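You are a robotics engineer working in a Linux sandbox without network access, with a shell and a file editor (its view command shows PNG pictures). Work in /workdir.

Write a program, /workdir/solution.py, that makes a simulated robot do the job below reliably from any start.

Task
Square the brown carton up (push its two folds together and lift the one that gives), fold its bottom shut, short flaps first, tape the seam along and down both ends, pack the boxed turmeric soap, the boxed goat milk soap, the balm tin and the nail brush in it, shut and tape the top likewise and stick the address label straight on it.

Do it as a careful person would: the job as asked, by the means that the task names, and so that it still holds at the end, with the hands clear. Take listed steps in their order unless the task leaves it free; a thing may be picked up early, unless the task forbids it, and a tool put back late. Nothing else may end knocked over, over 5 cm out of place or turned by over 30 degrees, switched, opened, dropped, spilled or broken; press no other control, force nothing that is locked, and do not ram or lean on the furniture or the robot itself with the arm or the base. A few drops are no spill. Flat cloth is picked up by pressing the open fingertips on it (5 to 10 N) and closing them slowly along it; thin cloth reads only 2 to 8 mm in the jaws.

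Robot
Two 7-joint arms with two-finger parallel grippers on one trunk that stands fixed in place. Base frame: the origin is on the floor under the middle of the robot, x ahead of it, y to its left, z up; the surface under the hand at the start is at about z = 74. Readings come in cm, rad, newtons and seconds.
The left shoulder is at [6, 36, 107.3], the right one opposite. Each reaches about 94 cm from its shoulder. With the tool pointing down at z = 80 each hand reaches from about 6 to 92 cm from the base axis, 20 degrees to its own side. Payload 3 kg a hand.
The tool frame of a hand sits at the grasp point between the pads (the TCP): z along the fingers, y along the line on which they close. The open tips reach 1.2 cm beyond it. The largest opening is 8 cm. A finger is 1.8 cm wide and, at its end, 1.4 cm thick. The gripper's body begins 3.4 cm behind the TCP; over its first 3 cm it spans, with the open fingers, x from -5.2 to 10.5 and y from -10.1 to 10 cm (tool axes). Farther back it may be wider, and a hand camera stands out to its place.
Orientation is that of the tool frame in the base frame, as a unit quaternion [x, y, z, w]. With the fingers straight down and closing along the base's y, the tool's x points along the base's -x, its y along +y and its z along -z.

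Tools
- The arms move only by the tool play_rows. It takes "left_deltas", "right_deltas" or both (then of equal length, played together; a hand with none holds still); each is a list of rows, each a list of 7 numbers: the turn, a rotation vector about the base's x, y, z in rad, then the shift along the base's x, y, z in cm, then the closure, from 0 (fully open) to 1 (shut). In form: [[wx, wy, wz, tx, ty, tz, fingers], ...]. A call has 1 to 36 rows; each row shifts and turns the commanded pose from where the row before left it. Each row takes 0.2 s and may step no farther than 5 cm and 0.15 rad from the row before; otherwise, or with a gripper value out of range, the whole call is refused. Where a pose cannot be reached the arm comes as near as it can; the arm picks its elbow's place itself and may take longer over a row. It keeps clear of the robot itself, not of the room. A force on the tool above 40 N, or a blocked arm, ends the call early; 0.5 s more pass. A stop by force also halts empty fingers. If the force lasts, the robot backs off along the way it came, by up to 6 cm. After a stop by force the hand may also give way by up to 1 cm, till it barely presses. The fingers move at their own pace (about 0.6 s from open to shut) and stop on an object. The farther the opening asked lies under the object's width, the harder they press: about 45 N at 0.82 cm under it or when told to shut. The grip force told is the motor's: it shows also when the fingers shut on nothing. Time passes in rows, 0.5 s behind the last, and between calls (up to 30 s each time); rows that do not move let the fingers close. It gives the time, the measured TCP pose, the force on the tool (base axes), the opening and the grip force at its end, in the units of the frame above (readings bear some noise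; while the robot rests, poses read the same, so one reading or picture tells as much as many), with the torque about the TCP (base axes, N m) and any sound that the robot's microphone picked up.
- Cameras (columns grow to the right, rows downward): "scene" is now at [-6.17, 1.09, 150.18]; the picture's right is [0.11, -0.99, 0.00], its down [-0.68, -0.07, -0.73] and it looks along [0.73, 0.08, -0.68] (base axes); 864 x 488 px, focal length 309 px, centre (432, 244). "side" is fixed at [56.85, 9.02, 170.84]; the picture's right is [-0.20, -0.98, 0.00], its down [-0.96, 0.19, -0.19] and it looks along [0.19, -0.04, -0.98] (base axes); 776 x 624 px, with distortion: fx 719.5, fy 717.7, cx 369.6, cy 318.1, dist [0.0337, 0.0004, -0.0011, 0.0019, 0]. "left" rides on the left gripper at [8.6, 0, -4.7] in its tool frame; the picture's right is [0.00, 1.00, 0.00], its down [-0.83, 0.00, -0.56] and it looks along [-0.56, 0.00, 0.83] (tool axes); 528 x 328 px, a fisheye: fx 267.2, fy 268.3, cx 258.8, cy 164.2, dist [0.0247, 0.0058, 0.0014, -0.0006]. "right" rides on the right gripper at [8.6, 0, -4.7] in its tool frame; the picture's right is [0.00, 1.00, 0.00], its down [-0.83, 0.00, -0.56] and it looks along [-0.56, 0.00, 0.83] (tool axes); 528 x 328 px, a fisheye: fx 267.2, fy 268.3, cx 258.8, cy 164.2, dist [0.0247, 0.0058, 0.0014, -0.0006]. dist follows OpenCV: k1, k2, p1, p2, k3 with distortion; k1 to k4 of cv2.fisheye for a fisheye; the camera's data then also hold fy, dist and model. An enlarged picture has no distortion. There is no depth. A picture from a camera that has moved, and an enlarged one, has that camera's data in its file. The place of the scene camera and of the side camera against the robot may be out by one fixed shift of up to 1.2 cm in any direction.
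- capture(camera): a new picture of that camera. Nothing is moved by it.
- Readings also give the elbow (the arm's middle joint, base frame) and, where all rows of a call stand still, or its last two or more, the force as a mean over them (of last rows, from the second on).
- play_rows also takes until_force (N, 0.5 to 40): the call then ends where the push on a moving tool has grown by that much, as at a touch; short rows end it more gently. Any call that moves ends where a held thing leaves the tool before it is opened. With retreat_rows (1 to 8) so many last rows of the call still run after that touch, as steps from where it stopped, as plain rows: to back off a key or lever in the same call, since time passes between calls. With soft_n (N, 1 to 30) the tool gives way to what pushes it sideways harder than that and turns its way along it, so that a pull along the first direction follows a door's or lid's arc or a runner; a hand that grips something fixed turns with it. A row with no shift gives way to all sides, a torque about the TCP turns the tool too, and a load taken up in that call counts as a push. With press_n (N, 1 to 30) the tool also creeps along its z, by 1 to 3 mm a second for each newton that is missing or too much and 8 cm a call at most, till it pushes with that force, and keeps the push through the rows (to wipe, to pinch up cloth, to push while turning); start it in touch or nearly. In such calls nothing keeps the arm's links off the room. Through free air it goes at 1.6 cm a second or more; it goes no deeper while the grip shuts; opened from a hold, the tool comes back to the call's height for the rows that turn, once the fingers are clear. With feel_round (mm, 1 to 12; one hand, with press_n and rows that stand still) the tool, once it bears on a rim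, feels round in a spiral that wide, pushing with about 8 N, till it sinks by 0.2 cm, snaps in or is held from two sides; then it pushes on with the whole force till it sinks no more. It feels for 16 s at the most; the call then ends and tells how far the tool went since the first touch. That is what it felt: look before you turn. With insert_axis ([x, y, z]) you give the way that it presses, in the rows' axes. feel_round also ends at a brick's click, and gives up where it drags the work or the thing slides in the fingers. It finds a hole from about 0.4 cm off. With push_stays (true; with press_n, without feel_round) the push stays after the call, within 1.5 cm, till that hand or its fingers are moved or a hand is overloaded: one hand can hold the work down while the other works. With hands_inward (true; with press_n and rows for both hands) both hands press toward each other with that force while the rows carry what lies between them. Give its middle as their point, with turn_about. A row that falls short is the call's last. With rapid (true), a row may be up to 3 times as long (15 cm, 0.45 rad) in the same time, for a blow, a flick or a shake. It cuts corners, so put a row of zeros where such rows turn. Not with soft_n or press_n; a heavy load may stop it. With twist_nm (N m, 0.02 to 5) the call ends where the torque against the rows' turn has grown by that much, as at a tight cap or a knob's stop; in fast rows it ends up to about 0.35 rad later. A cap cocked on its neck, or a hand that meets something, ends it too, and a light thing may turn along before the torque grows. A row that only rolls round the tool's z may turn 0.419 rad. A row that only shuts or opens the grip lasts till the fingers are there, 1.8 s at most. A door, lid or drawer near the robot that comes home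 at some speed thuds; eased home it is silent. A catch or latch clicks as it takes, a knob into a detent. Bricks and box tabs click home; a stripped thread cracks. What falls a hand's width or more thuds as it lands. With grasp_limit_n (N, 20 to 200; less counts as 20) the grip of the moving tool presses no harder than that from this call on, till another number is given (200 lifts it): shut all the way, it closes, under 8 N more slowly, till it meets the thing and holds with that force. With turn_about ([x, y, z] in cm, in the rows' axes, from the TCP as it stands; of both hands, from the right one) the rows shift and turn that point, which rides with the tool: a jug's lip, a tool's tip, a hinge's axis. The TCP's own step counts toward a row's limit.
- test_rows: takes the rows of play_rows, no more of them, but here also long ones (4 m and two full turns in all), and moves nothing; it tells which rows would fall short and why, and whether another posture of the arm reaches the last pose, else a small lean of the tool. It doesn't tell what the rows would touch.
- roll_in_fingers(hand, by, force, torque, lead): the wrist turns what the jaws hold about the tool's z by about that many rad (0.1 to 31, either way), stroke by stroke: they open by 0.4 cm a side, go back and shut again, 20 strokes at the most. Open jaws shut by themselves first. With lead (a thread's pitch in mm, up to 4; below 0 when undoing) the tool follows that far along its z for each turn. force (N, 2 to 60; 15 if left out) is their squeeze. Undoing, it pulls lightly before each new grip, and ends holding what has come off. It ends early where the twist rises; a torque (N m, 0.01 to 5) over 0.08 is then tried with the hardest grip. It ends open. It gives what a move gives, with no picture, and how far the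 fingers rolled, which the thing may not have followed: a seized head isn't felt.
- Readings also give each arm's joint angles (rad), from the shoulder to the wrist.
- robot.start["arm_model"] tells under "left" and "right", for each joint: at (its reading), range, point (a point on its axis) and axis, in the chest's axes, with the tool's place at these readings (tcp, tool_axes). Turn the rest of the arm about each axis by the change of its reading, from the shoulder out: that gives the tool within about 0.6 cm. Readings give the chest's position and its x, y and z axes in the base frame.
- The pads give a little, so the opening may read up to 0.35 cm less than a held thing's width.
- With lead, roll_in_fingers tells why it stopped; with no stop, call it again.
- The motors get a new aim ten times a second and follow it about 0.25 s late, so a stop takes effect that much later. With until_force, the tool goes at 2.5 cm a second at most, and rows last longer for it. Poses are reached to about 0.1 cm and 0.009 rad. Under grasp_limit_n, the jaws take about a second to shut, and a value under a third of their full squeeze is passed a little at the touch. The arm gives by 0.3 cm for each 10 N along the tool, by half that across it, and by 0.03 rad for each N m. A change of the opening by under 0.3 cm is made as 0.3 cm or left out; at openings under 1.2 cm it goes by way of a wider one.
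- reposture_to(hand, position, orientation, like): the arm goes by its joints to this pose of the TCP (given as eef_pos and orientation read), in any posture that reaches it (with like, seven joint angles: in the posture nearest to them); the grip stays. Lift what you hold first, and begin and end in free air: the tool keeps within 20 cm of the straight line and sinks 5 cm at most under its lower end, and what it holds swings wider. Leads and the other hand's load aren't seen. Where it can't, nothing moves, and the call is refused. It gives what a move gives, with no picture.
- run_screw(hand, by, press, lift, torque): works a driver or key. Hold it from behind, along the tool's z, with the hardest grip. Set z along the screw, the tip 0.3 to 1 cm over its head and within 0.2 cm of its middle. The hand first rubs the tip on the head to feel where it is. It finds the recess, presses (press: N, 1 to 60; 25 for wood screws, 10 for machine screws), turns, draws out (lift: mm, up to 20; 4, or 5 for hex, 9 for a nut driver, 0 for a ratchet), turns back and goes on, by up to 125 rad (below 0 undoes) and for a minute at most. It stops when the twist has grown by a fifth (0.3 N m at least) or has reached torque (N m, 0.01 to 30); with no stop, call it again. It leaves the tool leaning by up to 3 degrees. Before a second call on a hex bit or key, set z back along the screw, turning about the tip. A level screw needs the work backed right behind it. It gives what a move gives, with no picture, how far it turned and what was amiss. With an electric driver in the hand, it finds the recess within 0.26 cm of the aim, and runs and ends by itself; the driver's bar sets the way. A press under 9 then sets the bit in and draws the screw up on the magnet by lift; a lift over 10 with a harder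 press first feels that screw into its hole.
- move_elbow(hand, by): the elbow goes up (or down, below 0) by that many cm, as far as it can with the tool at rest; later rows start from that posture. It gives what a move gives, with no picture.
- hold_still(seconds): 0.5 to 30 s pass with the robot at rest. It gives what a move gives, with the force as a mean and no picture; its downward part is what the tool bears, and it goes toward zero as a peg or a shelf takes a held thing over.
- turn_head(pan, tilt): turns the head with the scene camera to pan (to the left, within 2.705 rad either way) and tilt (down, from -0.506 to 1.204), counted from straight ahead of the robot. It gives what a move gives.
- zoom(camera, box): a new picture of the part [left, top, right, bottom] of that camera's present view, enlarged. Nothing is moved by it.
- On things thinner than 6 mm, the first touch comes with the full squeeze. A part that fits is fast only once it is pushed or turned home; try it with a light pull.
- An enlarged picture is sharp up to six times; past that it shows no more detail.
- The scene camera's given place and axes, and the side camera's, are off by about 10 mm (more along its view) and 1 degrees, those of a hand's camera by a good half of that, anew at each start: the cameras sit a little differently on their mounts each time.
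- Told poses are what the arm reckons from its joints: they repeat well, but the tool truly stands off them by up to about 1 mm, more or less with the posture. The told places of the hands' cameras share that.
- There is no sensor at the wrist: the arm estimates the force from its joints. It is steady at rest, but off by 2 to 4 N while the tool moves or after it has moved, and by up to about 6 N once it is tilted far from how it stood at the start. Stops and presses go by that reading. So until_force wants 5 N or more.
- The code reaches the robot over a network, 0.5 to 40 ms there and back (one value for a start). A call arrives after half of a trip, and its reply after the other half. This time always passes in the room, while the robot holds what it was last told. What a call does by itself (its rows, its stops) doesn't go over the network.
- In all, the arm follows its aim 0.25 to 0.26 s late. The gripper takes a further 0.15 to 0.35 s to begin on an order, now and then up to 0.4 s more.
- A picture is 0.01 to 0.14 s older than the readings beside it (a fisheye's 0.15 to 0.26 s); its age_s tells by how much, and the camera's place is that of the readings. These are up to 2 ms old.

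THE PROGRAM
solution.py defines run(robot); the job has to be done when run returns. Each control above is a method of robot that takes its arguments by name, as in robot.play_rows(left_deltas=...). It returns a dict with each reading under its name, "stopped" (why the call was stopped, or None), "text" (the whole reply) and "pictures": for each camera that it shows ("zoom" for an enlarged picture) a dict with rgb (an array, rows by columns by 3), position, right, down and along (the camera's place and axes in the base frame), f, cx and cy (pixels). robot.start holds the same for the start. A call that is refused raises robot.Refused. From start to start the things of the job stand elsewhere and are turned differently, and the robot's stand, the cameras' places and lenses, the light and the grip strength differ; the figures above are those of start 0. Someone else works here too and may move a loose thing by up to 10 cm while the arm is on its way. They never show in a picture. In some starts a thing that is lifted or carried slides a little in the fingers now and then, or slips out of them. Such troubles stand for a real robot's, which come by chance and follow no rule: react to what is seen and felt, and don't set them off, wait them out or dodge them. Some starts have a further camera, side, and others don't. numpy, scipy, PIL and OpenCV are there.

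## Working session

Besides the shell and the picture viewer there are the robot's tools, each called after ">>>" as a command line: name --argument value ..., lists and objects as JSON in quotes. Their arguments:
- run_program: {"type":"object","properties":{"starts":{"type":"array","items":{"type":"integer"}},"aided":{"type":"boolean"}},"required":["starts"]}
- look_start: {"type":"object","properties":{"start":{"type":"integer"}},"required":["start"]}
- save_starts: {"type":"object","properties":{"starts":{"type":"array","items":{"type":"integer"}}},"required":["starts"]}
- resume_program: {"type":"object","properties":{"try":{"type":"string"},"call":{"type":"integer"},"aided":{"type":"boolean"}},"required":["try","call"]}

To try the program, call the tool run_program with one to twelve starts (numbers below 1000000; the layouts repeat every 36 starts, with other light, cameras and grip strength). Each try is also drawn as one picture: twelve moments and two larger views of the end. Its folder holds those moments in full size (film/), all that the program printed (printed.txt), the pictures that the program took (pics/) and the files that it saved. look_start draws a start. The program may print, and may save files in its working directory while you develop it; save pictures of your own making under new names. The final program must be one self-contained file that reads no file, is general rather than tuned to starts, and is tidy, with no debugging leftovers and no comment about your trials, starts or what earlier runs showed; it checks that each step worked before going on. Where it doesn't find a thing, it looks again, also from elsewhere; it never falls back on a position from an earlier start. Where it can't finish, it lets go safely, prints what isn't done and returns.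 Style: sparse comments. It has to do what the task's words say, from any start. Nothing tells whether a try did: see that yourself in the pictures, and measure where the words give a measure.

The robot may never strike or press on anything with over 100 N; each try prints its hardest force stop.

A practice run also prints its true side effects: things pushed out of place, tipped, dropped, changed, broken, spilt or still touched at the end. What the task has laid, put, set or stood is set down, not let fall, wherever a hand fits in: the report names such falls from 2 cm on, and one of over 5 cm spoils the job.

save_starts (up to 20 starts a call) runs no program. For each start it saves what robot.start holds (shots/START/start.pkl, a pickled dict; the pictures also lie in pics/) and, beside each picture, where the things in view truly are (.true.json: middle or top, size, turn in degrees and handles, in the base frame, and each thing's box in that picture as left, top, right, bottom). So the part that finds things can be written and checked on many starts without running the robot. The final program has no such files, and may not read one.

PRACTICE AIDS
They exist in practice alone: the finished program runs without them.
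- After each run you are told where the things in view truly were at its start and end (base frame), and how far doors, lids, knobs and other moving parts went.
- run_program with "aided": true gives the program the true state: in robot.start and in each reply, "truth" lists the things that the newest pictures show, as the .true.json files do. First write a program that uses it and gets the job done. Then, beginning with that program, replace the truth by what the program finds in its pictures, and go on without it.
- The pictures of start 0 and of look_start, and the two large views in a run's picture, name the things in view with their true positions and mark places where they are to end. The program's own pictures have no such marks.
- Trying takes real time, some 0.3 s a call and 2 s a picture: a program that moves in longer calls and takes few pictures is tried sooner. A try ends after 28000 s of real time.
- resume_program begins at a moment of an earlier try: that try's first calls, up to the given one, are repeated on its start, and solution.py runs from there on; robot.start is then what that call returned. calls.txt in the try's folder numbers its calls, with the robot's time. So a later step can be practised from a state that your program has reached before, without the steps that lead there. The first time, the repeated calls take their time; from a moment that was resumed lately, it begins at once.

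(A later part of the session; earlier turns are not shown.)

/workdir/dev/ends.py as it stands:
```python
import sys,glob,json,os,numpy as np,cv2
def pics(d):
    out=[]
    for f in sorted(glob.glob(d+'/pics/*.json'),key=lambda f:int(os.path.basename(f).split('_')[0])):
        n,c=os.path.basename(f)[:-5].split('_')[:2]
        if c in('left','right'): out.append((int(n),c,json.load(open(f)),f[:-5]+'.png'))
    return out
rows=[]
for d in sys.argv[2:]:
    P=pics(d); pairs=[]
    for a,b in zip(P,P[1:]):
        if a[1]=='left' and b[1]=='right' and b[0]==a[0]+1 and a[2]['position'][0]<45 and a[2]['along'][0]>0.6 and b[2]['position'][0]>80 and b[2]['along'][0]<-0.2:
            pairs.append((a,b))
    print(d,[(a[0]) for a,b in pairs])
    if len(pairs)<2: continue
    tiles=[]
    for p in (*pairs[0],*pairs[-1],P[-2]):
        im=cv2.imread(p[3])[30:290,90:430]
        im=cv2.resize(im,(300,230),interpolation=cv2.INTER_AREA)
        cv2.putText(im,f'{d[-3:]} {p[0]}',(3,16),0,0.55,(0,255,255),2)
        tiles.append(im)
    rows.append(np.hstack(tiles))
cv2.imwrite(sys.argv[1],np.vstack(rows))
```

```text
truly, parts that move: brown carton back wall turns from 90 (shut) to 0 (open) degrees: 178 at the start, 45.6 to 178 on the way, 92.5 at the end; brown carton back bottom flap turns from 90 (shut) to 0 (open) degrees: 0 at the start, -1.9 to 90.4 on the way, 90 at the end; brown carton right bottom flap turns from 90 (shut) to 0 (open) degrees: -0 at the start, -0 to 157.9 on the way, 89.8 at the end; brown carton back top flap turns from 90 (shut) to 0 (open) degrees: 0 at the start, -96.4 to 90.4 on the way, 90.3 at the end; brown carton front bottom flap turns from 90 (shut) to 0 (open) degrees: 0 at the start, 0 to 90.4 on the way, 90 at the end; brown carton left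 wall turns from 90 (shut) to 0 (open) degrees: 2 at the start, 2 to 134.4 on the way, 87.5 at the end; brown carton left bottom flap turns from 90 (shut) to 0 (open) degrees: 0 at the start, 0 to 157.1 on the way, 89.7 at the end; brown carton left top flap turns from 90 (shut) to 0 (open) degrees: 0 at the start, -18.1 to 159.6 on the way, 93.7 at the end
The carton is packed, taped and labelled.

start 177: the program ran to its end; ended at 927 s after 579 calls; force stops 0; side effects: none; picture: runs/119_start177/film.png
truly, at the start (base frame, cm): boxed turmeric soap middle [60.4, 21.7, 75.8], turned -85.0 degrees; brown carton inside top [69.9, 2.9, 81.9], turned -102.0 degrees; boxed goat milk soap middle [60.0, 33.7, 75.8], turned -80.0 degrees; balm tin middle [70.4, 21.6, 75.8], turned -88.0 degrees; nail brush middle [70.4, 33.6, 75.9], turned -94.0 degrees; address label middle [84.7, 24.9, 81.5], turned -101.0 degrees; goods mat middle [65.4, 27.9, 74.2], turned -88.0 degrees; brown carton back bottom flap middle [62.5, -10.8, 75.1], turned to 0.0 degrees (shut 90.0, open 0.0); brown carton right bottom flap middle [62.1, -14.3, 74.4], turned to -0.0 degrees (shut 90.0, open 0.0); brown carton front bottom flap middle [65.6, 3.8, 74.2], turned to 0.0 degrees (shut 90.0, open 0.0); brown carton left bottom flap middle [66.7, 7.2, 74.8], turned to 0.0 degrees (shut 90.0, open 0.0); brown carton back wall middle [70.9, -12.6, 75.1], turned to 178.0 degrees (shut 90.0, open 0.0)
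truly, at the end (base frame, cm): brown carton middle [67.5, 2.1, 79.0], turned -16.0 degrees; boxed turmeric soap middle [64.9, -8.0, 75.7], turned 74.0 degrees; brown carton inside top [65.4, -5.3, 74.8], turned -16.0 degrees; boxed goat milk soap middle [64.6, -8.7, 78.3], turned -106.0 degrees; balm tin middle [66.8, -1.3, 75.7], turned -43.0 degrees; nail brush middle [65.0, -7.1, 81.0], turned 74.0 degrees; address label middle [66.1, -1.7, 84.0], turned -105.0 degrees; brown carton back top flap middle [64.5, -9.0, 83.8], turned to 90.5 degrees (shut 90.0, open 0.0); brown carton front top flap middle [66.4, -1.5, 83.8], turned to 90.5 degrees (shut 90.0, open 0.0); brown carton right top flap middle [72.6, -7.3, 83.1], turned to 94.5 degrees (shut 90.0, open 0.0); brown carton left top flap middle [58.4, -3.3, 83.2], turned to 93.7 degrees (shut 90.0, open 0.0); brown carton back wall middle [63.5, -12.7, 79.0], turned to 90.8 degrees (shut 90.0, open 0.0); brown carton right wall middle [76.3, -8.3, 79.0], turned to 89.2 degrees (shut 90.0, open 0.0); brown carton left wall middle [54.7, -2.3, 79.0], turned to 89.2 degrees (shut 90.0, open 0.0); brown carton back bottom flap middle [64.5, -9.0, 74.2], turned to 90.0 degrees (shut 90.0, open 0.0); brown carton front bottom flap middle [66.4, -1.5, 74.2], turned to 90.0 degrees (shut 90.0, open 0.0)
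truly, parts that move: brown carton back bottom flap turns from 90 (shut) to 0 (open) degrees: 0 at the start, -1.9 to 90.5 on the way, 90 at the end; brown carton right bottom flap turns from 90 (shut) to 0 (open) degrees: -0 at the start, -0.8 to 156.2 on the way, 89.7 at the end; brown carton front bottom flap turns from 90 (shut) to 0 (open) degrees: 0 at the start, 0 to 90.5 on the way, 90 at the end; brown carton left bottom flap turns from 90 (shut) to 0 (open) degrees: 0 at the start, 0 to 159.5 on the way, 90.6 at the end; brown carton back wall turns from 90 (shut) to 0 (open) degrees: 178 at the start, 45.6 to 178 on the way, 90.8 at the end; brown carton left wall turns from 90 (shut) to 0 (open) degrees: 2 at the start, 2 to 134.4 on the way, 89.2 at the end; brown carton back top flap turns from 90 (shut) to 0 (open) degrees: 0 at the start, -97.1 to 90.6 on the way, 90.5 at the end; brown carton right wall turns from 90 (shut) to 0 (open) degrees: 2 at the start, 2 to 89.4 on the way, 89.2 at the end
The carton is packed, taped and labelled.

start 178: the program ran to its end; ended at 923 s after 564 calls; force stops 0; side effects: none; picture: runs/119_start178/film.png
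truly, at the start (base frame, cm): brown carton middle [71.6, 3.0, 74.2], turned -90.0 degrees; boxed turmeric soap middle [61.8, 23.0, 75.8], turned -87.0 degrees; brown carton inside top [67.3, 3.0, 81.8], turned -90.0 degrees; boxed goat milk soap middle [61.8, 35.0, 75.8], turned -83.0 degrees; balm tin middle [71.8, 22.5, 75.8], turned -90.0 degrees; nail brush middle [72.2, 34.5, 75.9], turned -96.0 degrees; address label middle [85.4, 24.5, 81.5], turned -90.0 degrees; goods mat middle [67.0, 29.0, 74.2], turned -90.0 degrees; brown carton back bottom flap middle [62.9, -12.0, 75.1], turned to 0.0 degrees (shut 90.0, open 0.0); brown carton front bottom flap middle [62.9, 3.0, 74.2], turned to 0.0 degrees (shut 90.0, open 0.0); brown carton left bottom flap middle [63.3, 6.5, 74.8], turned to 0.0 degrees (shut 90.0, open 0.0); brown carton right bottom flap middle [63.3, -15.5, 74.4], turned to -0.0 degrees (shut 90.0, open 0.0)
truly, at the end (base frame, cm): brown carton middle [67.5, 2.2, 79.0], turned -18.0 degrees; boxed turmeric soap middle [64.4, -7.7, 75.7], turned -108.0 degrees; brown carton inside top [65.1, -5.1, 74.8], turned -18.0 degrees; boxed goat milk soap middle [64.2, -8.5, 78.3], turned -108.0 degrees; balm tin middle [66.7, -0.9, 75.7], turned -19.0 degrees; nail brush middle [64.6, -7.2, 81.0], turned -109.0 degrees; address label middle [66.0, -1.6, 84.0], turned -107.0 degrees; brown carton back top flap middle [64.0, -8.8, 83.8], turned to 90.4 degrees (shut 90.0, open 0.0); brown carton front top flap middle [66.3, -1.4, 83.8], turned to 90.5 degrees (shut 90.0, open 0.0); brown carton right top flap middle [72.2, -7.4, 83.2], turned to 93.7 degrees (shut 90.0, open 0.0); brown carton left top flap middle [58.2, -2.8, 83.2], turned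 to 93.5 degrees (shut 90.0, open 0.0); brown carton back wall middle [62.9, -12.4, 79.0], turned to 90.6 degrees (shut 90.0, open 0.0); brown carton right wall middle [75.8, -8.6, 79.0], turned to 89.4 degrees (shut 90.0, open 0.0); brown carton left wall middle [54.5, -1.7, 79.0], turned to 89.4 degrees (shut 90.0, open 0.0); brown carton back bottom flap middle [64.0, -8.8, 74.2], turned to 90.0 degrees (shut 90.0, open 0.0); brown carton front bottom flap middle [66.3, -1.4, 74.2], turned to 90.0 degrees (shut 90.0, open 0.0)
truly, parts that move: brown carton back bottom flap turns from 90 (shut) to 0 (open) degrees: 0 at the start, -1.9 to 90.5 on the way, 90 at the end; brown carton front bottom flap turns from 90 (shut) to 0 (open) degrees: 0 at the start, 0 to 90.5 on the way, 90 at the end; brown carton left bottom flap turns from 90 (shut) to 0 (open) degrees: 0 at the start, 0 to 158.8 on the way, 90.1 at the end; brown carton right bottom flap turns from 90 (shut) to 0 (open) degrees: -0 at the start, -0 to 156.1 on the way, 89.8 at the end; brown carton left wall turns from 90 (shut) to 0 (open) degrees: 2 at the start, 2 to 135 on the way, 89.4 at the end; brown carton back wall turns from 90 (shut) to 0 (open) degrees: 178 at the start, 45 to 178 on the way, 90.6 at the end; brown carton back top flap turns from 90 (shut) to 0 (open) degrees: 0 at the start, -96 to 90.4 on the way, 90.4 at the end; brown carton left top flap turns from 90 (shut) to 0 (open) degrees: 0 at the start, -16.8 to 155.2 on the way, 93.5 at the end
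The carton is packed, taped and labelled.

start 179: the program ran to its end; ended at 1028 s after 634 calls; force stops 0; side effects: none; picture: runs/119_start179/film.png
truly, at the start (base frame, cm): brown carton middle [71.6, 3.0, 74.2], turned -90.0 degrees; boxed turmeric soap middle [61.8, 23.0, 75.8], turned -87.0 degrees; brown carton inside top [67.3, 3.0, 81.8], turned -90.0 degrees; boxed goat milk soap middle [61.8, 35.0, 75.8], turned -83.0 degrees; balm tin middle [71.8, 22.5, 75.8], turned -90.0 degrees; nail brush middle [72.2, 34.5, 75.9], turned -96.0 degrees; address label middle [85.4, 24.5, 81.5], turned -90.0 degrees; brown carton back wall middle [71.5, -12.0, 75.1], turned to 178.0 degrees (shut 90.0, open 0.0); brown carton back bottom flap middle [62.9, -12.0, 75.1], turned to 0.0 degrees (shut 90.0, open 0.0); brown carton right bottom flap middle [63.3, -15.5, 74.4], turned to -0.0 degrees (shut 90.0, open 0.0); brown carton back top flap middle [80.2, -12.0, 75.1], turned to 0.0 degrees (shut 90.0, open 0.0); brown carton front bottom flap middle [62.9, 3.0, 74.2], turned to 0.0 degrees (shut 90.0, open 0.0); brown carton left wall middle [71.6, 6.5, 74.8], turned to 2.0 degrees (shut 90.0, open 0.0); brown carton left bottom flap middle [63.3, 6.5, 74.8], turned to 0.0 degrees (shut 90.0, open 0.0); goods mat middle [67.0, 29.0, 74.2], turned -90.0 degrees; brown carton front top flap middle [80.2, 3.0, 74.2], turned to 0.0 degrees (shut 90.0, open 0.0)
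truly, at the end (base frame, cm): brown carton middle [67.3, 2.0, 79.0], turned -17.0 degrees; boxed turmeric soap middle [64.3, -8.3, 75.6], turned 72.0 degrees; brown carton inside top [65.0, -5.3, 74.8], turned -17.0 degrees; boxed goat milk soap middle [64.0, -8.6, 78.2], turned -107.0 degrees; balm tin middle [66.3, -1.2, 75.6], turned -17.0 degrees; nail brush middle [64.4, -7.3, 81.0], turned -108.0 degrees; address label middle [65.8, -1.7, 84.0], turned -106.0 degrees; brown carton front top flap middle [66.1, -1.6, 83.8], turned to 90.5 degrees (shut 90.0, open 0.0); brown carton back top flap middle [64.0, -9.0, 83.8], turned to 90.4 degrees (shut 90.0, open 0.0); brown carton left top flap middle [58.0, -3.1, 83.2], turned to 92.9 degrees (shut 90.0, open 0.0); brown carton right top flap middle [72.1, -7.5, 83.2], turned to 92.6 degrees (shut 90.0, open 0.0); brown carton back wall middle [62.8, -12.7, 79.0], turned to 90.6 degrees (shut 90.0, open 0.0); brown carton left wall middle [54.4, -2.0, 79.0], turned to 89.4 degrees (shut 90.0, open 0.0); brown carton right wall middle [75.7, -8.7, 79.0], turned to 89.4 degrees (shut 90.0, open 0.0); brown carton back bottom flap middle [64.0, -9.0, 74.2], turned to 90.0 degrees (shut 90.0, open 0.0); brown carton front bottom flap middle [66.1, -1.6, 74.2], turned to 90.0 degrees (shut 90.0, open 0.0)
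truly, parts that move: brown carton back wall turns from 90 (shut) to 0 (open) degrees: 178 at the start, 45 to 178 on the way, 90.6 at the end; brown carton back bottom flap turns from 90 (shut) to 0 (open) degrees: 0 at the start, -1.9 to 90.4 on the way, 90 at the end; brown carton right bottom flap turns from 90 (shut) to 0 (open) degrees: -0 at the start, -0.4 to 156.1 on the way, 89.7 at the end; brown carton back top flap turns from 90 (shut) to 0 (open) degrees: 0 at the start, -96.6 to 90.5 on the way, 90.4 at the end; brown carton front bottom flap turns from 90 (shut) to 0 (open) degrees: 0 at the start, 0 to 90.5 on the way, 90 at the end; brown carton left wall turns from 90 (shut) to 0 (open) degrees: 2 at the start, 2 to 135 on the way, 89.4 at the end; brown carton left bottom flap turns from 90 (shut) to 0 (open) degrees: 0 at the start, 0 to 157.4 on the way, 89.7 at the end; brown carton front top flap turns from 90 (shut) to 0 (open) degrees: 0 at the start, -95.8 to 90.5 on the way, 90.5 at the end
The carton is packed, taped and labelled.
```

```bash
cd /workdir && cmp solution.py dev/final_c15.py && echo same; for s in $(seq 168 179); do d=runs/119_start$s; echo -n "$s:$(grep -c capture $d/calls.txt) "; done; echo; python dev/ends.py dev/ends_c.png runs/119_start16[89] runs/119_start17[0-3]; python dev/ends.py dev/ends_d.png runs/119_start17[4-9]; python - <<'E'
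import cv2,numpy as np
a=np.vstack([cv2.imread('dev/ends_c.png'),cv2.imread('dev/ends_d.png')])
h=a.shape[0]//2
b=np.hstack([a[:h],a[h:]])
cv2.imwrite('dev/ends_cd.png',cv2.resize(b,None,fx=0.62,fy=0.62,interpolation=cv2.INTER_AREA))
E
```

```text
same
168:89 169:87 170:87 171:87 172:87 173:87 174:89 175:87 176:87 177:87 178:87 179:96 
runs/119_start168 [250, 585]
runs/119_start169 [248, 569]
runs/119_start170 [250, 564]
runs/119_start171 [252, 568]
runs/119_start172 [249, 559]
runs/119_start173 [268, 607]
runs/119_start174 [257, 586]
runs/119_start175 [263, 579]
runs/119_start176 [259, 577]
runs/119_start177 [248, 579]
runs/119_start178 [252, 566]
runs/119_start179 [279, 638]
```

View /workdir/dev/ends_cd.png

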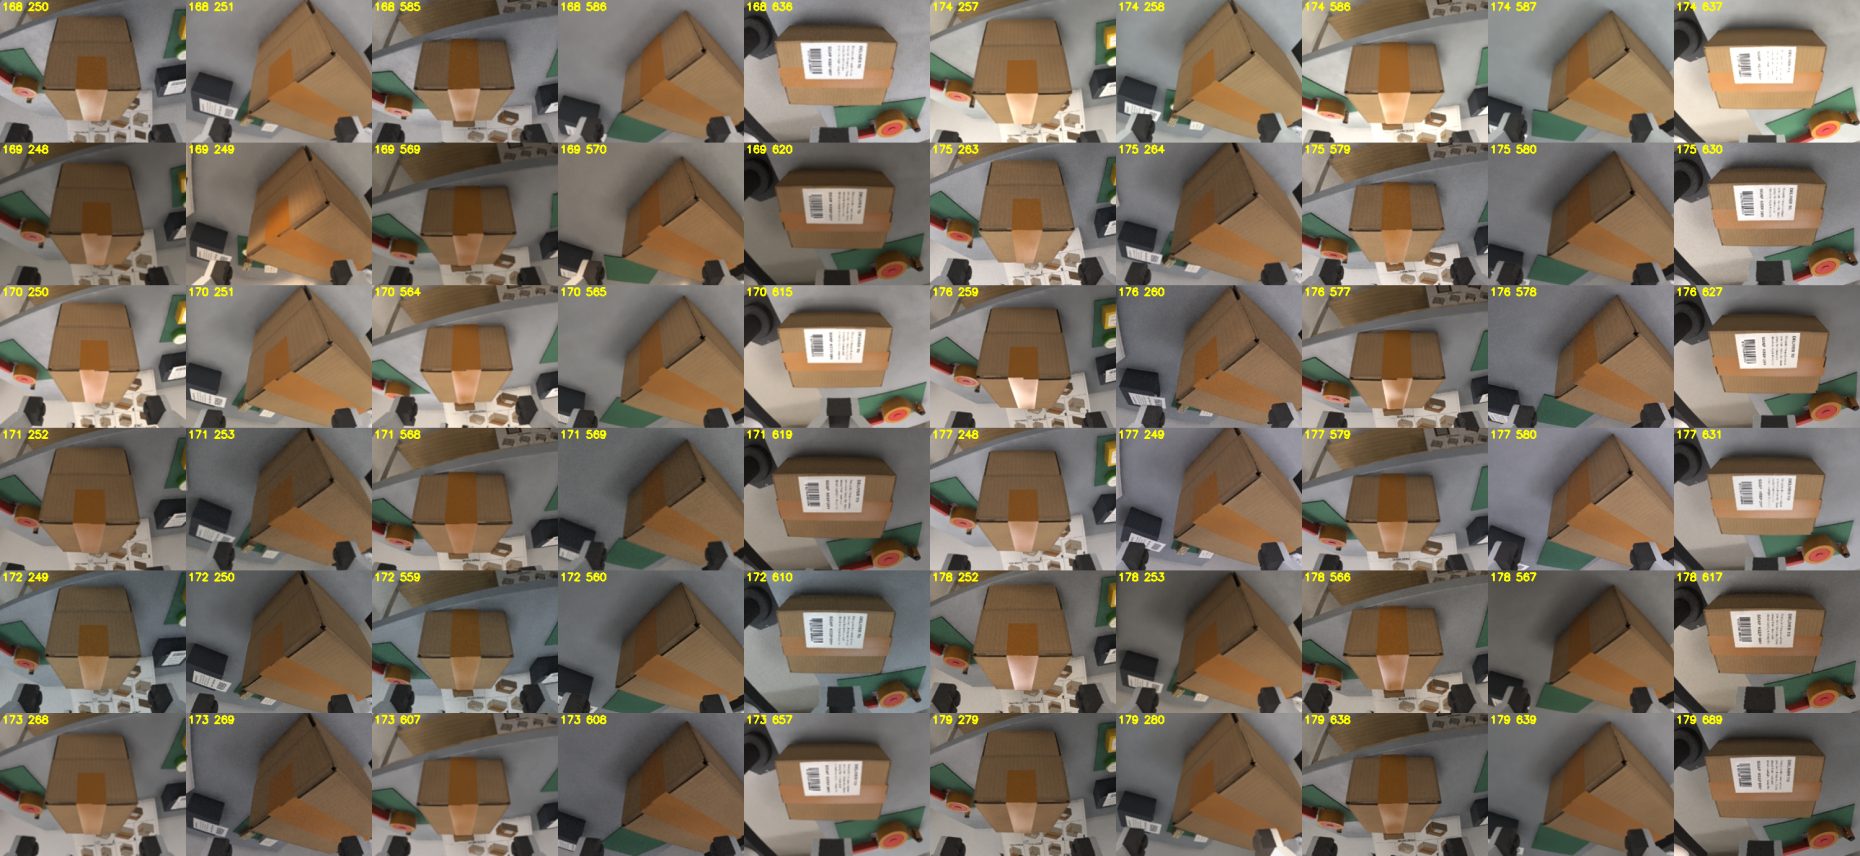

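>>> run_program --starts '[180,181,182,183,184,185,186,187,188,189,190,191]'

```text
start 180: the program ran to its end; ended at 958 s after 596 calls; force stops 0; side effects: none; picture: runs/120_start180/film.png
truly, at the start (base frame, cm): brown carton middle [74.6, -0.5, 74.2], turned -102.0 degrees; boxed turmeric soap middle [63.1, 23.0, 75.8], turned -92.0 degrees; brown carton inside top [70.5, 0.4, 81.8], turned -102.0 degrees; boxed goat milk soap middle [64.0, 35.0, 75.8], turned -87.0 degrees; balm tin middle [73.1, 21.8, 75.8], turned -94.0 degrees; nail brush middle [74.4, 33.7, 75.9], turned -100.0 degrees; address label middle [84.7, 22.2, 81.5], turned -94.0 degrees; brown carton back bottom flap middle [63.0, -13.3, 75.1], turned to 0.0 degrees (shut 90.0, open 0.0); brown carton back wall middle [71.5, -15.1, 75.1], turned to 178.0 degrees (shut 90.0, open 0.0); brown carton right bottom flap middle [62.7, -16.8, 74.4], turned to -0.0 degrees (shut 90.0, open 0.0); brown carton back top flap middle [79.9, -16.9, 75.1], turned to 0.0 degrees (shut 90.0, open 0.0); brown carton front bottom flap middle [66.2, 1.3, 74.2], turned to 0.0 degrees (shut 90.0, open 0.0); red tape gun middle [73.5, -39.4, 77.4], turned 19.0 degrees; brown carton left bottom flap middle [67.3, 4.7, 74.8], turned to 0.0 degrees (shut 90.0, open 0.0); brown carton left wall middle [75.3, 3.0, 74.8], turned to 2.0 degrees (shut 90.0, open 0.0); brown carton front top flap middle [83.0, -2.2, 74.2], turned to 0.0 degrees (shut 90.0, open 0.0)
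truly, at the end (base frame, cm): brown carton middle [67.3, 2.3, 79.0], turned -16.0 degrees; boxed turmeric soap middle [64.5, -8.0, 75.6], turned 73.0 degrees; brown carton inside top [65.1, -5.0, 74.8], turned -16.0 degrees; boxed goat milk soap middle [64.2, -8.4, 78.2], turned -106.0 degrees; balm tin middle [66.5, -0.9, 75.6], turned -37.0 degrees; nail brush middle [64.6, -7.2, 81.0], turned -106.0 degrees; address label middle [65.9, -1.6, 84.0], turned -107.0 degrees; brown carton back top flap middle [64.1, -8.8, 83.8], turned to 90.4 degrees (shut 90.0, open 0.0); brown carton front top flap middle [66.2, -1.3, 83.8], turned to 90.4 degrees (shut 90.0, open 0.0); brown carton right top flap middle [72.2, -7.1, 83.2], turned to 92.7 degrees (shut 90.0, open 0.0); brown carton left top flap middle [58.1, -3.0, 83.3], turned to 91.9 degrees (shut 90.0, open 0.0); brown carton back wall middle [63.0, -12.4, 79.0], turned to 90.4 degrees (shut 90.0, open 0.0); brown carton right wall middle [75.9, -8.2, 79.0], turned to 89.6 degrees (shut 90.0, open 0.0); brown carton left wall middle [54.4, -1.9, 79.0], turned to 89.6 degrees (shut 90.0, open 0.0); brown carton back bottom flap middle [64.1, -8.8, 74.2], turned to 90.0 degrees (shut 90.0, open 0.0); brown carton front bottom flap middle [66.2, -1.3, 74.2], turned to 90.0 degrees (shut 90.0, open 0.0)
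truly, parts that move: brown carton back bottom flap turns from 90 (shut) to 0 (open) degrees: 0 at the start, -1.9 to 90.4 on the way, 90 at the end; brown carton back wall turns from 90 (shut) to 0 (open) degrees: 178 at the start, 45 to 178 on the way, 90.4 at the end; brown carton right bottom flap turns from 90 (shut) to 0 (open) degrees: -0 at the start, -0.1 to 155.6 on the way, 89.7 at the end; brown carton back top flap turns from 90 (shut) to 0 (open) degrees: 0 at the start, -97 to 90.5 on the way, 90.4 at the end; brown carton front bottom flap turns from 90 (shut) to 0 (open) degrees: 0 at the start, 0 to 90.4 on the way, 90 at the end; brown carton left bottom flap turns from 90 (shut) to 0 (open) degrees: 0 at the start, 0 to 159.2 on the way, 90.4 at the end; brown carton left wall turns from 90 (shut) to 0 (open) degrees: 2 at the start, 2 to 135 on the way, 89.6 at the end; brown carton front top flap turns from 90 (shut) to 0 (open) degrees: 0 at the start, -96.2 to 90.4 on the way, 90.4 at the end
The carton is packed, taped and labelled.

start 181: the program ran to its end; ended at 940 s after 595 calls; force stops 0; side effects: none; picture: runs/120_start181/film.png
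truly, at the start (base frame, cm): brown carton middle [69.1, 3.4, 74.2], turned -98.0 degrees; boxed turmeric soap middle [61.9, 23.2, 75.8], turned -85.0 degrees; brown carton inside top [65.0, 4.0, 81.8], turned -98.0 degrees; boxed goat milk soap middle [61.4, 35.2, 75.8], turned -80.0 degrees; balm tin middle [71.9, 23.1, 75.8], turned -88.0 degrees; nail brush middle [71.8, 35.2, 75.9], turned -94.0 degrees; address label middle [85.9, 24.2, 81.5], turned -81.0 degrees; brown carton back bottom flap middle [58.5, -10.2, 75.1], turned to 0.0 degrees (shut 90.0, open 0.0); brown carton back wall middle [67.0, -11.4, 75.1], turned to 178.0 degrees (shut 90.0, open 0.0); goods mat middle [66.8, 29.5, 74.2], turned -88.0 degrees; brown carton front bottom flap middle [60.6, 4.6, 74.2], turned to 0.0 degrees (shut 90.0, open 0.0); brown carton left bottom flap middle [61.5, 8.0, 74.8], turned to 0.0 degrees (shut 90.0, open 0.0); brown carton back top flap middle [75.6, -12.7, 75.1], turned to 0.0 degrees (shut 90.0, open 0.0); brown carton left wall middle [69.6, 6.9, 74.8], turned to 2.0 degrees (shut 90.0, open 0.0); red tape gun middle [71.8, -34.2, 77.4], turned 5.0 degrees; tape mat middle [72.4, -33.6, 74.2], turned -95.0 degrees
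truly, at the end (base frame, cm): brown carton middle [67.3, 2.6, 79.0], turned -18.0 degrees; boxed turmeric soap middle [64.2, -7.3, 75.6], turned -108.0 degrees; brown carton inside top [65.0, -4.7, 74.8], turned -18.0 degrees; boxed goat milk soap middle [63.9, -8.0, 78.2], turned -108.0 degrees; balm tin middle [66.5, -0.6, 75.6], turned -29.0 degrees; nail brush middle [64.5, -6.7, 81.0], turned -108.0 degrees; address label middle [65.9, -1.2, 84.0], turned -108.0 degrees; brown carton back top flap middle [63.9, -8.4, 83.8], turned to 90.3 degrees (shut 90.0, open 0.0); brown carton front top flap middle [66.2, -1.0, 83.8], turned to 90.5 degrees (shut 90.0, open 0.0); brown carton right top flap middle [72.1, -7.0, 83.3], turned to 92.4 degrees (shut 90.0, open 0.0); brown carton left top flap middle [58.0, -2.4, 83.2], turned to 92.5 degrees (shut 90.0, open 0.0); brown carton back wall middle [62.8, -12.1, 79.0], turned to 90.5 degrees (shut 90.0, open 0.0); brown carton right wall middle [75.7, -8.1, 79.0], turned to 89.5 degrees (shut 90.0, open 0.0); brown carton left wall middle [54.4, -1.3, 79.0], turned to 89.5 degrees (shut 90.0, open 0.0); brown carton back bottom flap middle [63.9, -8.4, 74.2], turned to 90.0 degrees (shut 90.0, open 0.0); brown carton front bottom flap middle [66.2, -1.0, 74.2], turned to 90.0 degrees (shut 90.0, open 0.0)
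truly, parts that move: brown carton back bottom flap turns from 90 (shut) to 0 (open) degrees: 0 at the start, -1.9 to 90.4 on the way, 90 at the end; brown carton back wall turns from 90 (shut) to 0 (open) degrees: 178 at the start, 45.1 to 178 on the way, 90.5 at the end; brown carton front bottom flap turns from 90 (shut) to 0 (open) degrees: 0 at the start, 0 to 90.5 on the way, 90 at the end; brown carton left bottom flap turns from 90 (shut) to 0 (open) degrees: 0 at the start, 0 to 158.8 on the way, 90.2 at the end; brown carton back top flap turns from 90 (shut) to 0 (open) degrees: 0 at the start, -96 to 90.4 on the way, 90.3 at the end; brown carton left wall turns from 90 (shut) to 0 (open) degrees: 2 at the start, 2 to 134.9 on the way, 89.5 at the end; brown carton left top flap turns from 90 (shut) to 0 (open) degrees: 0 at the start, -16.6 to 156.4 on the way, 92.5 at the end; brown carton right wall turns from 90 (shut) to 0 (open) degrees: 2 at the start, 2 to 89.6 on the way, 89.5 at the end
The carton is packed, taped and labelled.

start 182: the program ran to its end; ended at 916 s after 566 calls; force stops 0; side effects: none; picture: runs/120_start182/film.png
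truly, at the start (base frame, cm): brown carton middle [71.1, 1.9, 74.2], turned -78.0 degrees; boxed turmeric soap middle [61.5, 22.7, 75.8], turned -87.0 degrees; brown carton inside top [67.0, 1.0, 81.9], turned -78.0 degrees; boxed goat milk soap middle [61.5, 34.7, 75.8], turned -83.0 degrees; balm tin middle [71.5, 22.2, 75.8], turned -90.0 degrees; nail brush middle [71.9, 34.2, 75.9], turned -96.0 degrees; address label middle [84.4, 21.9, 81.5], turned -100.0 degrees; brown carton back bottom flap middle [65.6, -14.5, 75.1], turned to 0.0 degrees (shut 90.0, open 0.0); goods mat middle [66.7, 28.7, 74.2], turned -90.0 degrees; brown carton front bottom flap middle [62.6, 0.1, 74.2], turned to 0.0 degrees (shut 90.0, open 0.0); brown carton left bottom flap middle [62.3, 3.7, 74.8], turned to 0.0 degrees (shut 90.0, open 0.0); brown carton back wall middle [74.1, -12.8, 75.1], turned to 178.0 degrees (shut 90.0, open 0.0); brown carton left wall middle [70.4, 5.3, 74.8], turned to 2.0 degrees (shut 90.0, open 0.0); red tape gun middle [74.9, -33.6, 77.4], turned 10.0 degrees; brown carton back top flap middle [82.5, -11.1, 75.1], turned to 0.0 degrees (shut 90.0, open 0.0); tape mat middle [75.5, -33.0, 74.2], turned -90.0 degrees
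truly, at the end (base frame, cm): brown carton middle [67.7, 1.9, 79.0], turned -19.0 degrees; boxed turmeric soap middle [64.4, -7.9, 75.7], turned -109.0 degrees; brown carton inside top [65.2, -5.4, 74.8], turned -19.0 degrees; boxed goat milk soap middle [64.1, -8.7, 78.3], turned -109.0 degrees; balm tin middle [66.7, -1.2, 75.7], turned -18.0 degrees; nail brush middle [64.6, -7.2, 81.0], turned -108.0 degrees; address label middle [66.0, -1.7, 84.0], turned -108.0 degrees; brown carton back top flap middle [64.1, -9.1, 83.8], turned to 90.4 degrees (shut 90.0, open 0.0); brown carton front top flap middle [66.4, -1.7, 83.8], turned to 90.4 degrees (shut 90.0, open 0.0); brown carton right top flap middle [72.2, -7.8, 83.3], turned to 92.0 degrees (shut 90.0, open 0.0); brown carton left top flap middle [58.3, -3.0, 83.3], turned to 92.3 degrees (shut 90.0, open 0.0); brown carton back wall middle [62.9, -12.7, 79.0], turned to 90.5 degrees (shut 90.0, open 0.0); brown carton right wall middle [75.9, -9.0, 79.0], turned to 89.5 degrees (shut 90.0, open 0.0); brown carton left wall middle [54.6, -1.8, 79.0], turned to 89.5 degrees (shut 90.0, open 0.0); brown carton back bottom flap middle [64.1, -9.1, 74.2], turned to 90.1 degrees (shut 90.0, open 0.0); brown carton front bottom flap middle [66.4, -1.7, 74.2], turned to 90.1 degrees (shut 90.0, open 0.0)
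truly, parts that move: brown carton back bottom flap turns from 90 (shut) to 0 (open) degrees: 0 at the start, -1.9 to 90.5 on the way, 90.1 at the end; brown carton front bottom flap turns from 90 (shut) to 0 (open) degrees: 0 at the start, 0 to 90.5 on the way, 90.1 at the end; brown carton left bottom flap turns from 90 (shut) to 0 (open) degrees: 0 at the start, 0 to 159.2 on the way, 90.5 at the end; brown carton back wall turns from 90 (shut) to 0 (open) degrees: 178 at the start, 45 to 178 on the way, 90.5 at the end; brown carton left wall turns from 90 (shut) to 0 (open) degrees: 2 at the start, 2 to 135 on the way, 89.5 at the end; brown carton back top flap turns from 90 (shut) to 0 (open) degrees: 0 at the start, -96.7 to 90.4 on the way, 90.4 at the end; brown carton left top flap turns from 90 (shut) to 0 (open) degrees: 0 at the start, -18.4 to 157.1 on the way, 92.3 at the end; brown carton right bottom flap turns from 90 (shut) to 0 (open) degrees: 0.4 at the start, -0.1 to 157 on the way, 89.8 at the end
The carton is packed, taped and labelled.

start 183: the program ran to its end; ended at 952 s after 604 calls; force stops 0; side effects: none; picture: runs/120_start183/film.png
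truly, at the start (base frame, cm): brown carton middle [69.9, 1.9, 74.2], turned -79.0 degrees; boxed turmeric soap middle [61.8, 22.5, 75.8], turned -84.0 degrees; brown carton inside top [65.8, 1.1, 81.8], turned -79.0 degrees; boxed goat milk soap middle [61.1, 34.5, 75.8], turned -79.0 degrees; balm tin middle [71.8, 22.6, 75.8], turned -87.0 degrees; nail brush middle [71.5, 34.6, 75.9], turned -93.0 degrees; address label middle [84.8, 22.2, 81.5], turned -95.0 degrees; brown carton back bottom flap middle [64.2, -14.5, 75.1], turned to 0.0 degrees (shut 90.0, open 0.0); brown carton back wall middle [72.7, -12.8, 75.1], turned to 178.0 degrees (shut 90.0, open 0.0); brown carton front bottom flap middle [61.4, 0.3, 74.2], turned to 0.0 degrees (shut 90.0, open 0.0); brown carton back top flap middle [81.2, -11.2, 75.1], turned to 0.0 degrees (shut 90.0, open 0.0); brown carton left bottom flap middle [61.1, 3.8, 74.8], turned to 0.0 degrees (shut 90.0, open 0.0); brown carton left wall middle [69.2, 5.3, 74.8], turned to 2.0 degrees (shut 90.0, open 0.0); red tape gun middle [73.6, -37.8, 77.4], turned 7.0 degrees; brown carton front top flap middle [78.4, 3.5, 74.2], turned to 0.0 degrees (shut 90.0, open 0.0); tape mat middle [74.2, -37.3, 74.2], turned -93.0 degrees
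truly, at the end (base frame, cm): brown carton middle [67.3, 2.1, 79.0], turned -18.0 degrees; boxed turmeric soap middle [64.4, -8.0, 75.6], turned -108.0 degrees; brown carton inside top [65.0, -5.2, 74.8], turned -18.0 degrees; boxed goat milk soap middle [64.2, -8.6, 78.2], turned -108.0 degrees; balm tin middle [66.6, -1.1, 75.7], turned -29.0 degrees; nail brush middle [64.5, -7.4, 81.0], turned 72.0 degrees; address label middle [65.8, -1.8, 84.0], turned -108.0 degrees; brown carton back top flap middle [64.0, -8.9, 83.8], turned to 90.4 degrees (shut 90.0, open 0.0); brown carton front top flap middle [66.2, -1.5, 83.8], turned to 90.4 degrees (shut 90.0, open 0.0); brown carton left top flap middle [58.1, -2.9, 83.3], turned to 91.7 degrees (shut 90.0, open 0.0); brown carton right top flap middle [72.1, -7.5, 83.2], turned to 93.0 degrees (shut 90.0, open 0.0); brown carton back wall middle [62.9, -12.6, 79.0], turned to 91.1 degrees (shut 90.0, open 0.0); brown carton left wall middle [54.5, -1.8, 79.0], turned to 88.9 degrees (shut 90.0, open 0.0); brown carton right wall middle [75.7, -8.7, 79.0], turned to 88.9 degrees (shut 90.0, open 0.0); brown carton back bottom flap middle [64.0, -8.9, 74.2], turned to 90.0 degrees (shut 90.0, open 0.0); brown carton front bottom flap middle [66.2, -1.5, 74.2], turned to 90.0 degrees (shut 90.0, open 0.0)
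truly, parts that move: brown carton back bottom flap turns from 90 (shut) to 0 (open) degrees: 0 at the start, -1.9 to 90.4 on the way, 90 at the end; brown carton back wall turns from 90 (shut) to 0 (open) degrees: 178 at the start, 45.4 to 178 on the way, 91.1 at the end; brown carton front bottom flap turns from 90 (shut) to 0 (open) degrees: 0 at the start, 0 to 90.5 on the way, 90 at the end; brown carton back top flap turns from 90 (shut) to 0 (open) degrees: 0 at the start, -96.6 to 90.5 on the way, 90.4 at the end; brown carton left bottom flap turns from 90 (shut) to 0 (open) degrees: 0 at the start, 0 to 159.1 on the way, 90.4 at the end; brown carton left wall turns from 90 (shut) to 0 (open) degrees: 2 at the start, 2 to 134.6 on the way, 88.9 at the end; brown carton front top flap turns from 90 (shut) to 0 (open) degrees: 0 at the start, -96.4 to 90.4 on the way, 90.4 at the end; brown carton left top flap turns from 90 (shut) to 0 (open) degrees: 0 at the start, -17.7 to 155.7 on the way, 91.7 at the end
The carton is packed, taped and labelled.

start 184: the program ran to its end; ended at 948 s after 587 calls; force stops 0; side effects: none; picture: runs/120_start184/film.png
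truly, at the start (base frame, cm): brown carton middle [71.7, 3.9, 74.2], turned -102.0 degrees; boxed turmeric soap middle [63.0, 23.6, 75.8], turned -87.0 degrees; brown carton inside top [67.6, 4.8, 81.8], turned -102.0 degrees; boxed goat milk soap middle [62.8, 35.6, 75.8], turned -82.0 degrees; balm tin middle [73.0, 23.2, 75.8], turned -89.0 degrees; nail brush middle [73.3, 35.2, 75.9], turned -95.0 degrees; address label middle [85.6, 22.8, 81.5], turned -84.0 degrees; brown carton back bottom flap middle [60.1, -8.9, 75.1], turned to 0.0 degrees (shut 90.0, open 0.0); brown carton right bottom flap middle [59.7, -12.5, 74.4], turned to -0.0 degrees (shut 90.0, open 0.0); goods mat middle [68.1, 29.6, 74.2], turned -89.0 degrees; brown carton front bottom flap middle [63.3, 5.7, 74.2], turned to 0.0 degrees (shut 90.0, open 0.0); brown carton back wall middle [68.5, -10.8, 75.1], turned to 178.0 degrees (shut 90.0, open 0.0); brown carton left bottom flap middle [64.4, 9.1, 74.8], turned to 0.0 degrees (shut 90.0, open 0.0); brown carton left wall middle [72.5, 7.3, 74.8], turned to 2.0 degrees (shut 90.0, open 0.0); brown carton back top flap middle [77.0, -12.6, 75.1], turned to 0.0 degrees (shut 90.0, open 0.0); brown carton front top flap middle [80.1, 2.0, 74.2], turned to 0.0 degrees (shut 90.0, open 0.0)
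truly, at the end (base frame, cm): brown carton middle [67.6, 2.4, 79.0], turned -18.0 degrees; boxed turmeric soap middle [64.3, -7.6, 75.6], turned -107.0 degrees; brown carton inside top [65.2, -4.9, 74.8], turned -18.0 degrees; boxed goat milk soap middle [64.2, -8.2, 78.2], turned -108.0 degrees; balm tin middle [66.7, -0.6, 75.6], turned -17.0 degrees; nail brush middle [64.7, -6.7, 81.0], turned 73.0 degrees; address label middle [66.0, -1.4, 84.0], turned -107.0 degrees; brown carton back top flap middle [64.3, -8.6, 83.8], turned to 90.4 degrees (shut 90.0, open 0.0); brown carton front top flap middle [66.4, -1.2, 83.8], turned to 90.5 degrees (shut 90.0, open 0.0); brown carton left top flap middle [58.3, -2.7, 83.2], turned to 92.9 degrees (shut 90.0, open 0.0); brown carton right top flap middle [72.4, -7.2, 83.3], turned to 92.2 degrees (shut 90.0, open 0.0); brown carton back wall middle [63.1, -12.3, 79.0], turned to 90.9 degrees (shut 90.0, open 0.0); brown carton left wall middle [54.7, -1.6, 79.0], turned to 89.1 degrees (shut 90.0, open 0.0); brown carton right wall middle [76.0, -8.3, 79.0], turned to 89.1 degrees (shut 90.0, open 0.0); brown carton back bottom flap middle [64.3, -8.6, 74.2], turned to 90.0 degrees (shut 90.0, open 0.0); brown carton front bottom flap middle [66.4, -1.2, 74.2], turned to 90.0 degrees (shut 90.0, open 0.0)
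truly, parts that move: brown carton back bottom flap turns from 90 (shut) to 0 (open) degrees: 0 at the start, -1.9 to 90.4 on the way, 90 at the end; brown carton right bottom flap turns from 90 (shut) to 0 (open) degrees: -0 at the start, -0.2 to 156 on the way, 89.7 at the end; brown carton front bottom flap turns from 90 (shut) to 0 (open) degrees: 0 at the start, 0 to 90.5 on the way, 90 at the end; brown carton back wall turns from 90 (shut) to 0 (open) degrees: 178 at the start, 45.1 to 178 on the way, 90.9 at the end; brown carton left bottom flap turns from 90 (shut) to 0 (open) degrees: 0 at the start, 0 to 158 on the way, 89.7 at the end; brown carton left wall turns from 90 (shut) to 0 (open) degrees: 2 at the start, 2 to 134.9 on the way, 89.1 at the end; brown carton back top flap turns from 90 (shut) to 0 (open) degrees: 0 at the start, -96.7 to 90.4 on the way, 90.4 at the end; brown carton front top flap turns from 90 (shut) to 0 (open) degrees: 0 at the start, -95.6 to 90.5 on the way, 90.5 at the end
The carton is packed, taped and labelled.

start 185: the program ran to its end; ended at 930 s after 578 calls; force stops 0; side effects: none; picture: runs/120_start185/film.png
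truly, at the start (base frame, cm): brown carton middle [71.4, -0.4, 74.2], turned -107.0 degrees; boxed turmeric soap middle [64.3, 23.4, 75.8], turned -85.0 degrees; brown carton inside top [67.3, 0.8, 81.8], turned -107.0 degrees; boxed goat milk soap middle [63.8, 35.4, 75.8], turned -80.0 degrees; balm tin middle [74.3, 23.3, 75.8], turned -88.0 degrees; nail brush middle [74.2, 35.3, 75.9], turned -94.0 degrees; address label middle [86.0, 21.9, 81.5], turned -82.0 degrees; brown carton back wall middle [67.0, -14.7, 75.1], turned to 178.0 degrees (shut 90.0, open 0.0); brown carton back top flap middle [75.3, -17.2, 75.1], turned to 0.0 degrees (shut 90.0, open 0.0); brown carton back bottom flap middle [58.8, -12.2, 75.1], turned to 0.0 degrees (shut 90.0, open 0.0); brown carton right bottom flap middle [58.1, -15.7, 74.4], turned to -0.0 degrees (shut 90.0, open 0.0); brown carton front top flap middle [79.6, -2.9, 74.2], turned to 0.0 degrees (shut 90.0, open 0.0); brown carton left wall middle [72.4, 3.0, 74.8], turned to 2.0 degrees (shut 90.0, open 0.0); brown carton front bottom flap middle [63.1, 2.1, 74.2], turned to 0.0 degrees (shut 90.0, open 0.0); brown carton left top flap middle [80.3, 0.6, 74.8], turned to 0.0 degrees (shut 90.0, open 0.0); brown carton left bottom flap middle [64.5, 5.4, 74.8], turned to 0.0 degrees (shut 90.0, open 0.0)
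truly, at the end (base frame, cm): brown carton middle [67.5, 2.2, 79.0], turned -18.0 degrees; boxed turmeric soap middle [64.3, -7.7, 75.6], turned -109.0 degrees; brown carton inside top [65.1, -5.0, 74.8], turned -18.0 degrees; boxed goat milk soap middle [64.0, -8.4, 78.2], turned -109.0 degrees; balm tin middle [66.6, -1.0, 75.6], turned -31.0 degrees; nail brush middle [64.7, -6.9, 81.0], turned 72.0 degrees; address label middle [66.0, -1.5, 84.0], turned -108.0 degrees; brown carton back top flap middle [64.1, -8.8, 83.8], turned to 90.4 degrees (shut 90.0, open 0.0); brown carton front top flap middle [66.3, -1.4, 83.8], turned to 90.5 degrees (shut 90.0, open 0.0); brown carton right top flap middle [72.2, -7.4, 83.3], turned to 92.4 degrees (shut 90.0, open 0.0); brown carton left top flap middle [58.2, -2.7, 83.2], turned to 93.2 degrees (shut 90.0, open 0.0); brown carton back wall middle [62.9, -12.4, 79.0], turned to 90.9 degrees (shut 90.0, open 0.0); brown carton right wall middle [75.8, -8.6, 79.0], turned to 89.1 degrees (shut 90.0, open 0.0); brown carton left wall middle [54.6, -1.6, 79.0], turned to 89.1 degrees (shut 90.0, open 0.0); brown carton back bottom flap middle [64.1, -8.8, 74.2], turned to 90.0 degrees (shut 90.0, open 0.0); brown carton front bottom flap middle [66.3, -1.4, 74.2], turned to 90.0 degrees (shut 90.0, open 0.0)
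truly, parts that move: brown carton back wall turns from 90 (shut) to 0 (open) degrees: 178 at the start, 45.1 to 178 on the way, 90.9 at the end; brown carton back top flap turns from 90 (shut) to 0 (open) degrees: 0 at the start, -95.4 to 90.4 on the way, 90.4 at the end; brown carton back bottom flap turns from 90 (shut) to 0 (open) degrees: 0 at the start, -1.9 to 90.4 on the way, 90 at the end; brown carton right bottom flap turns from 90 (shut) to 0 (open) degrees: -0 at the start, -0 to 156.3 on the way, 89.7 at the end; brown carton front top flap turns from 90 (shut) to 0 (open) degrees: 0 at the start, -95.9 to 90.5 on the way, 90.5 at the end; brown carton left wall turns from 90 (shut) to 0 (open) degrees: 2 at the start, 2 to 134.9 on the way, 89.1 at the end; brown carton front bottom flap turns from 90 (shut) to 0 (open) degrees: 0 at the start, 0 to 90.5 on the way, 90 at the end; brown carton left top flap turns from 90 (shut) to 0 (open) degrees: 0 at the start, -17.2 to 158.8 on the way, 93.2 at the end
The carton is packed, taped and labelled.

start 186: the program ran to its end; ended at 977 s after 611 calls; force stops 0; side effects: none; picture: runs/120_start186/film.png
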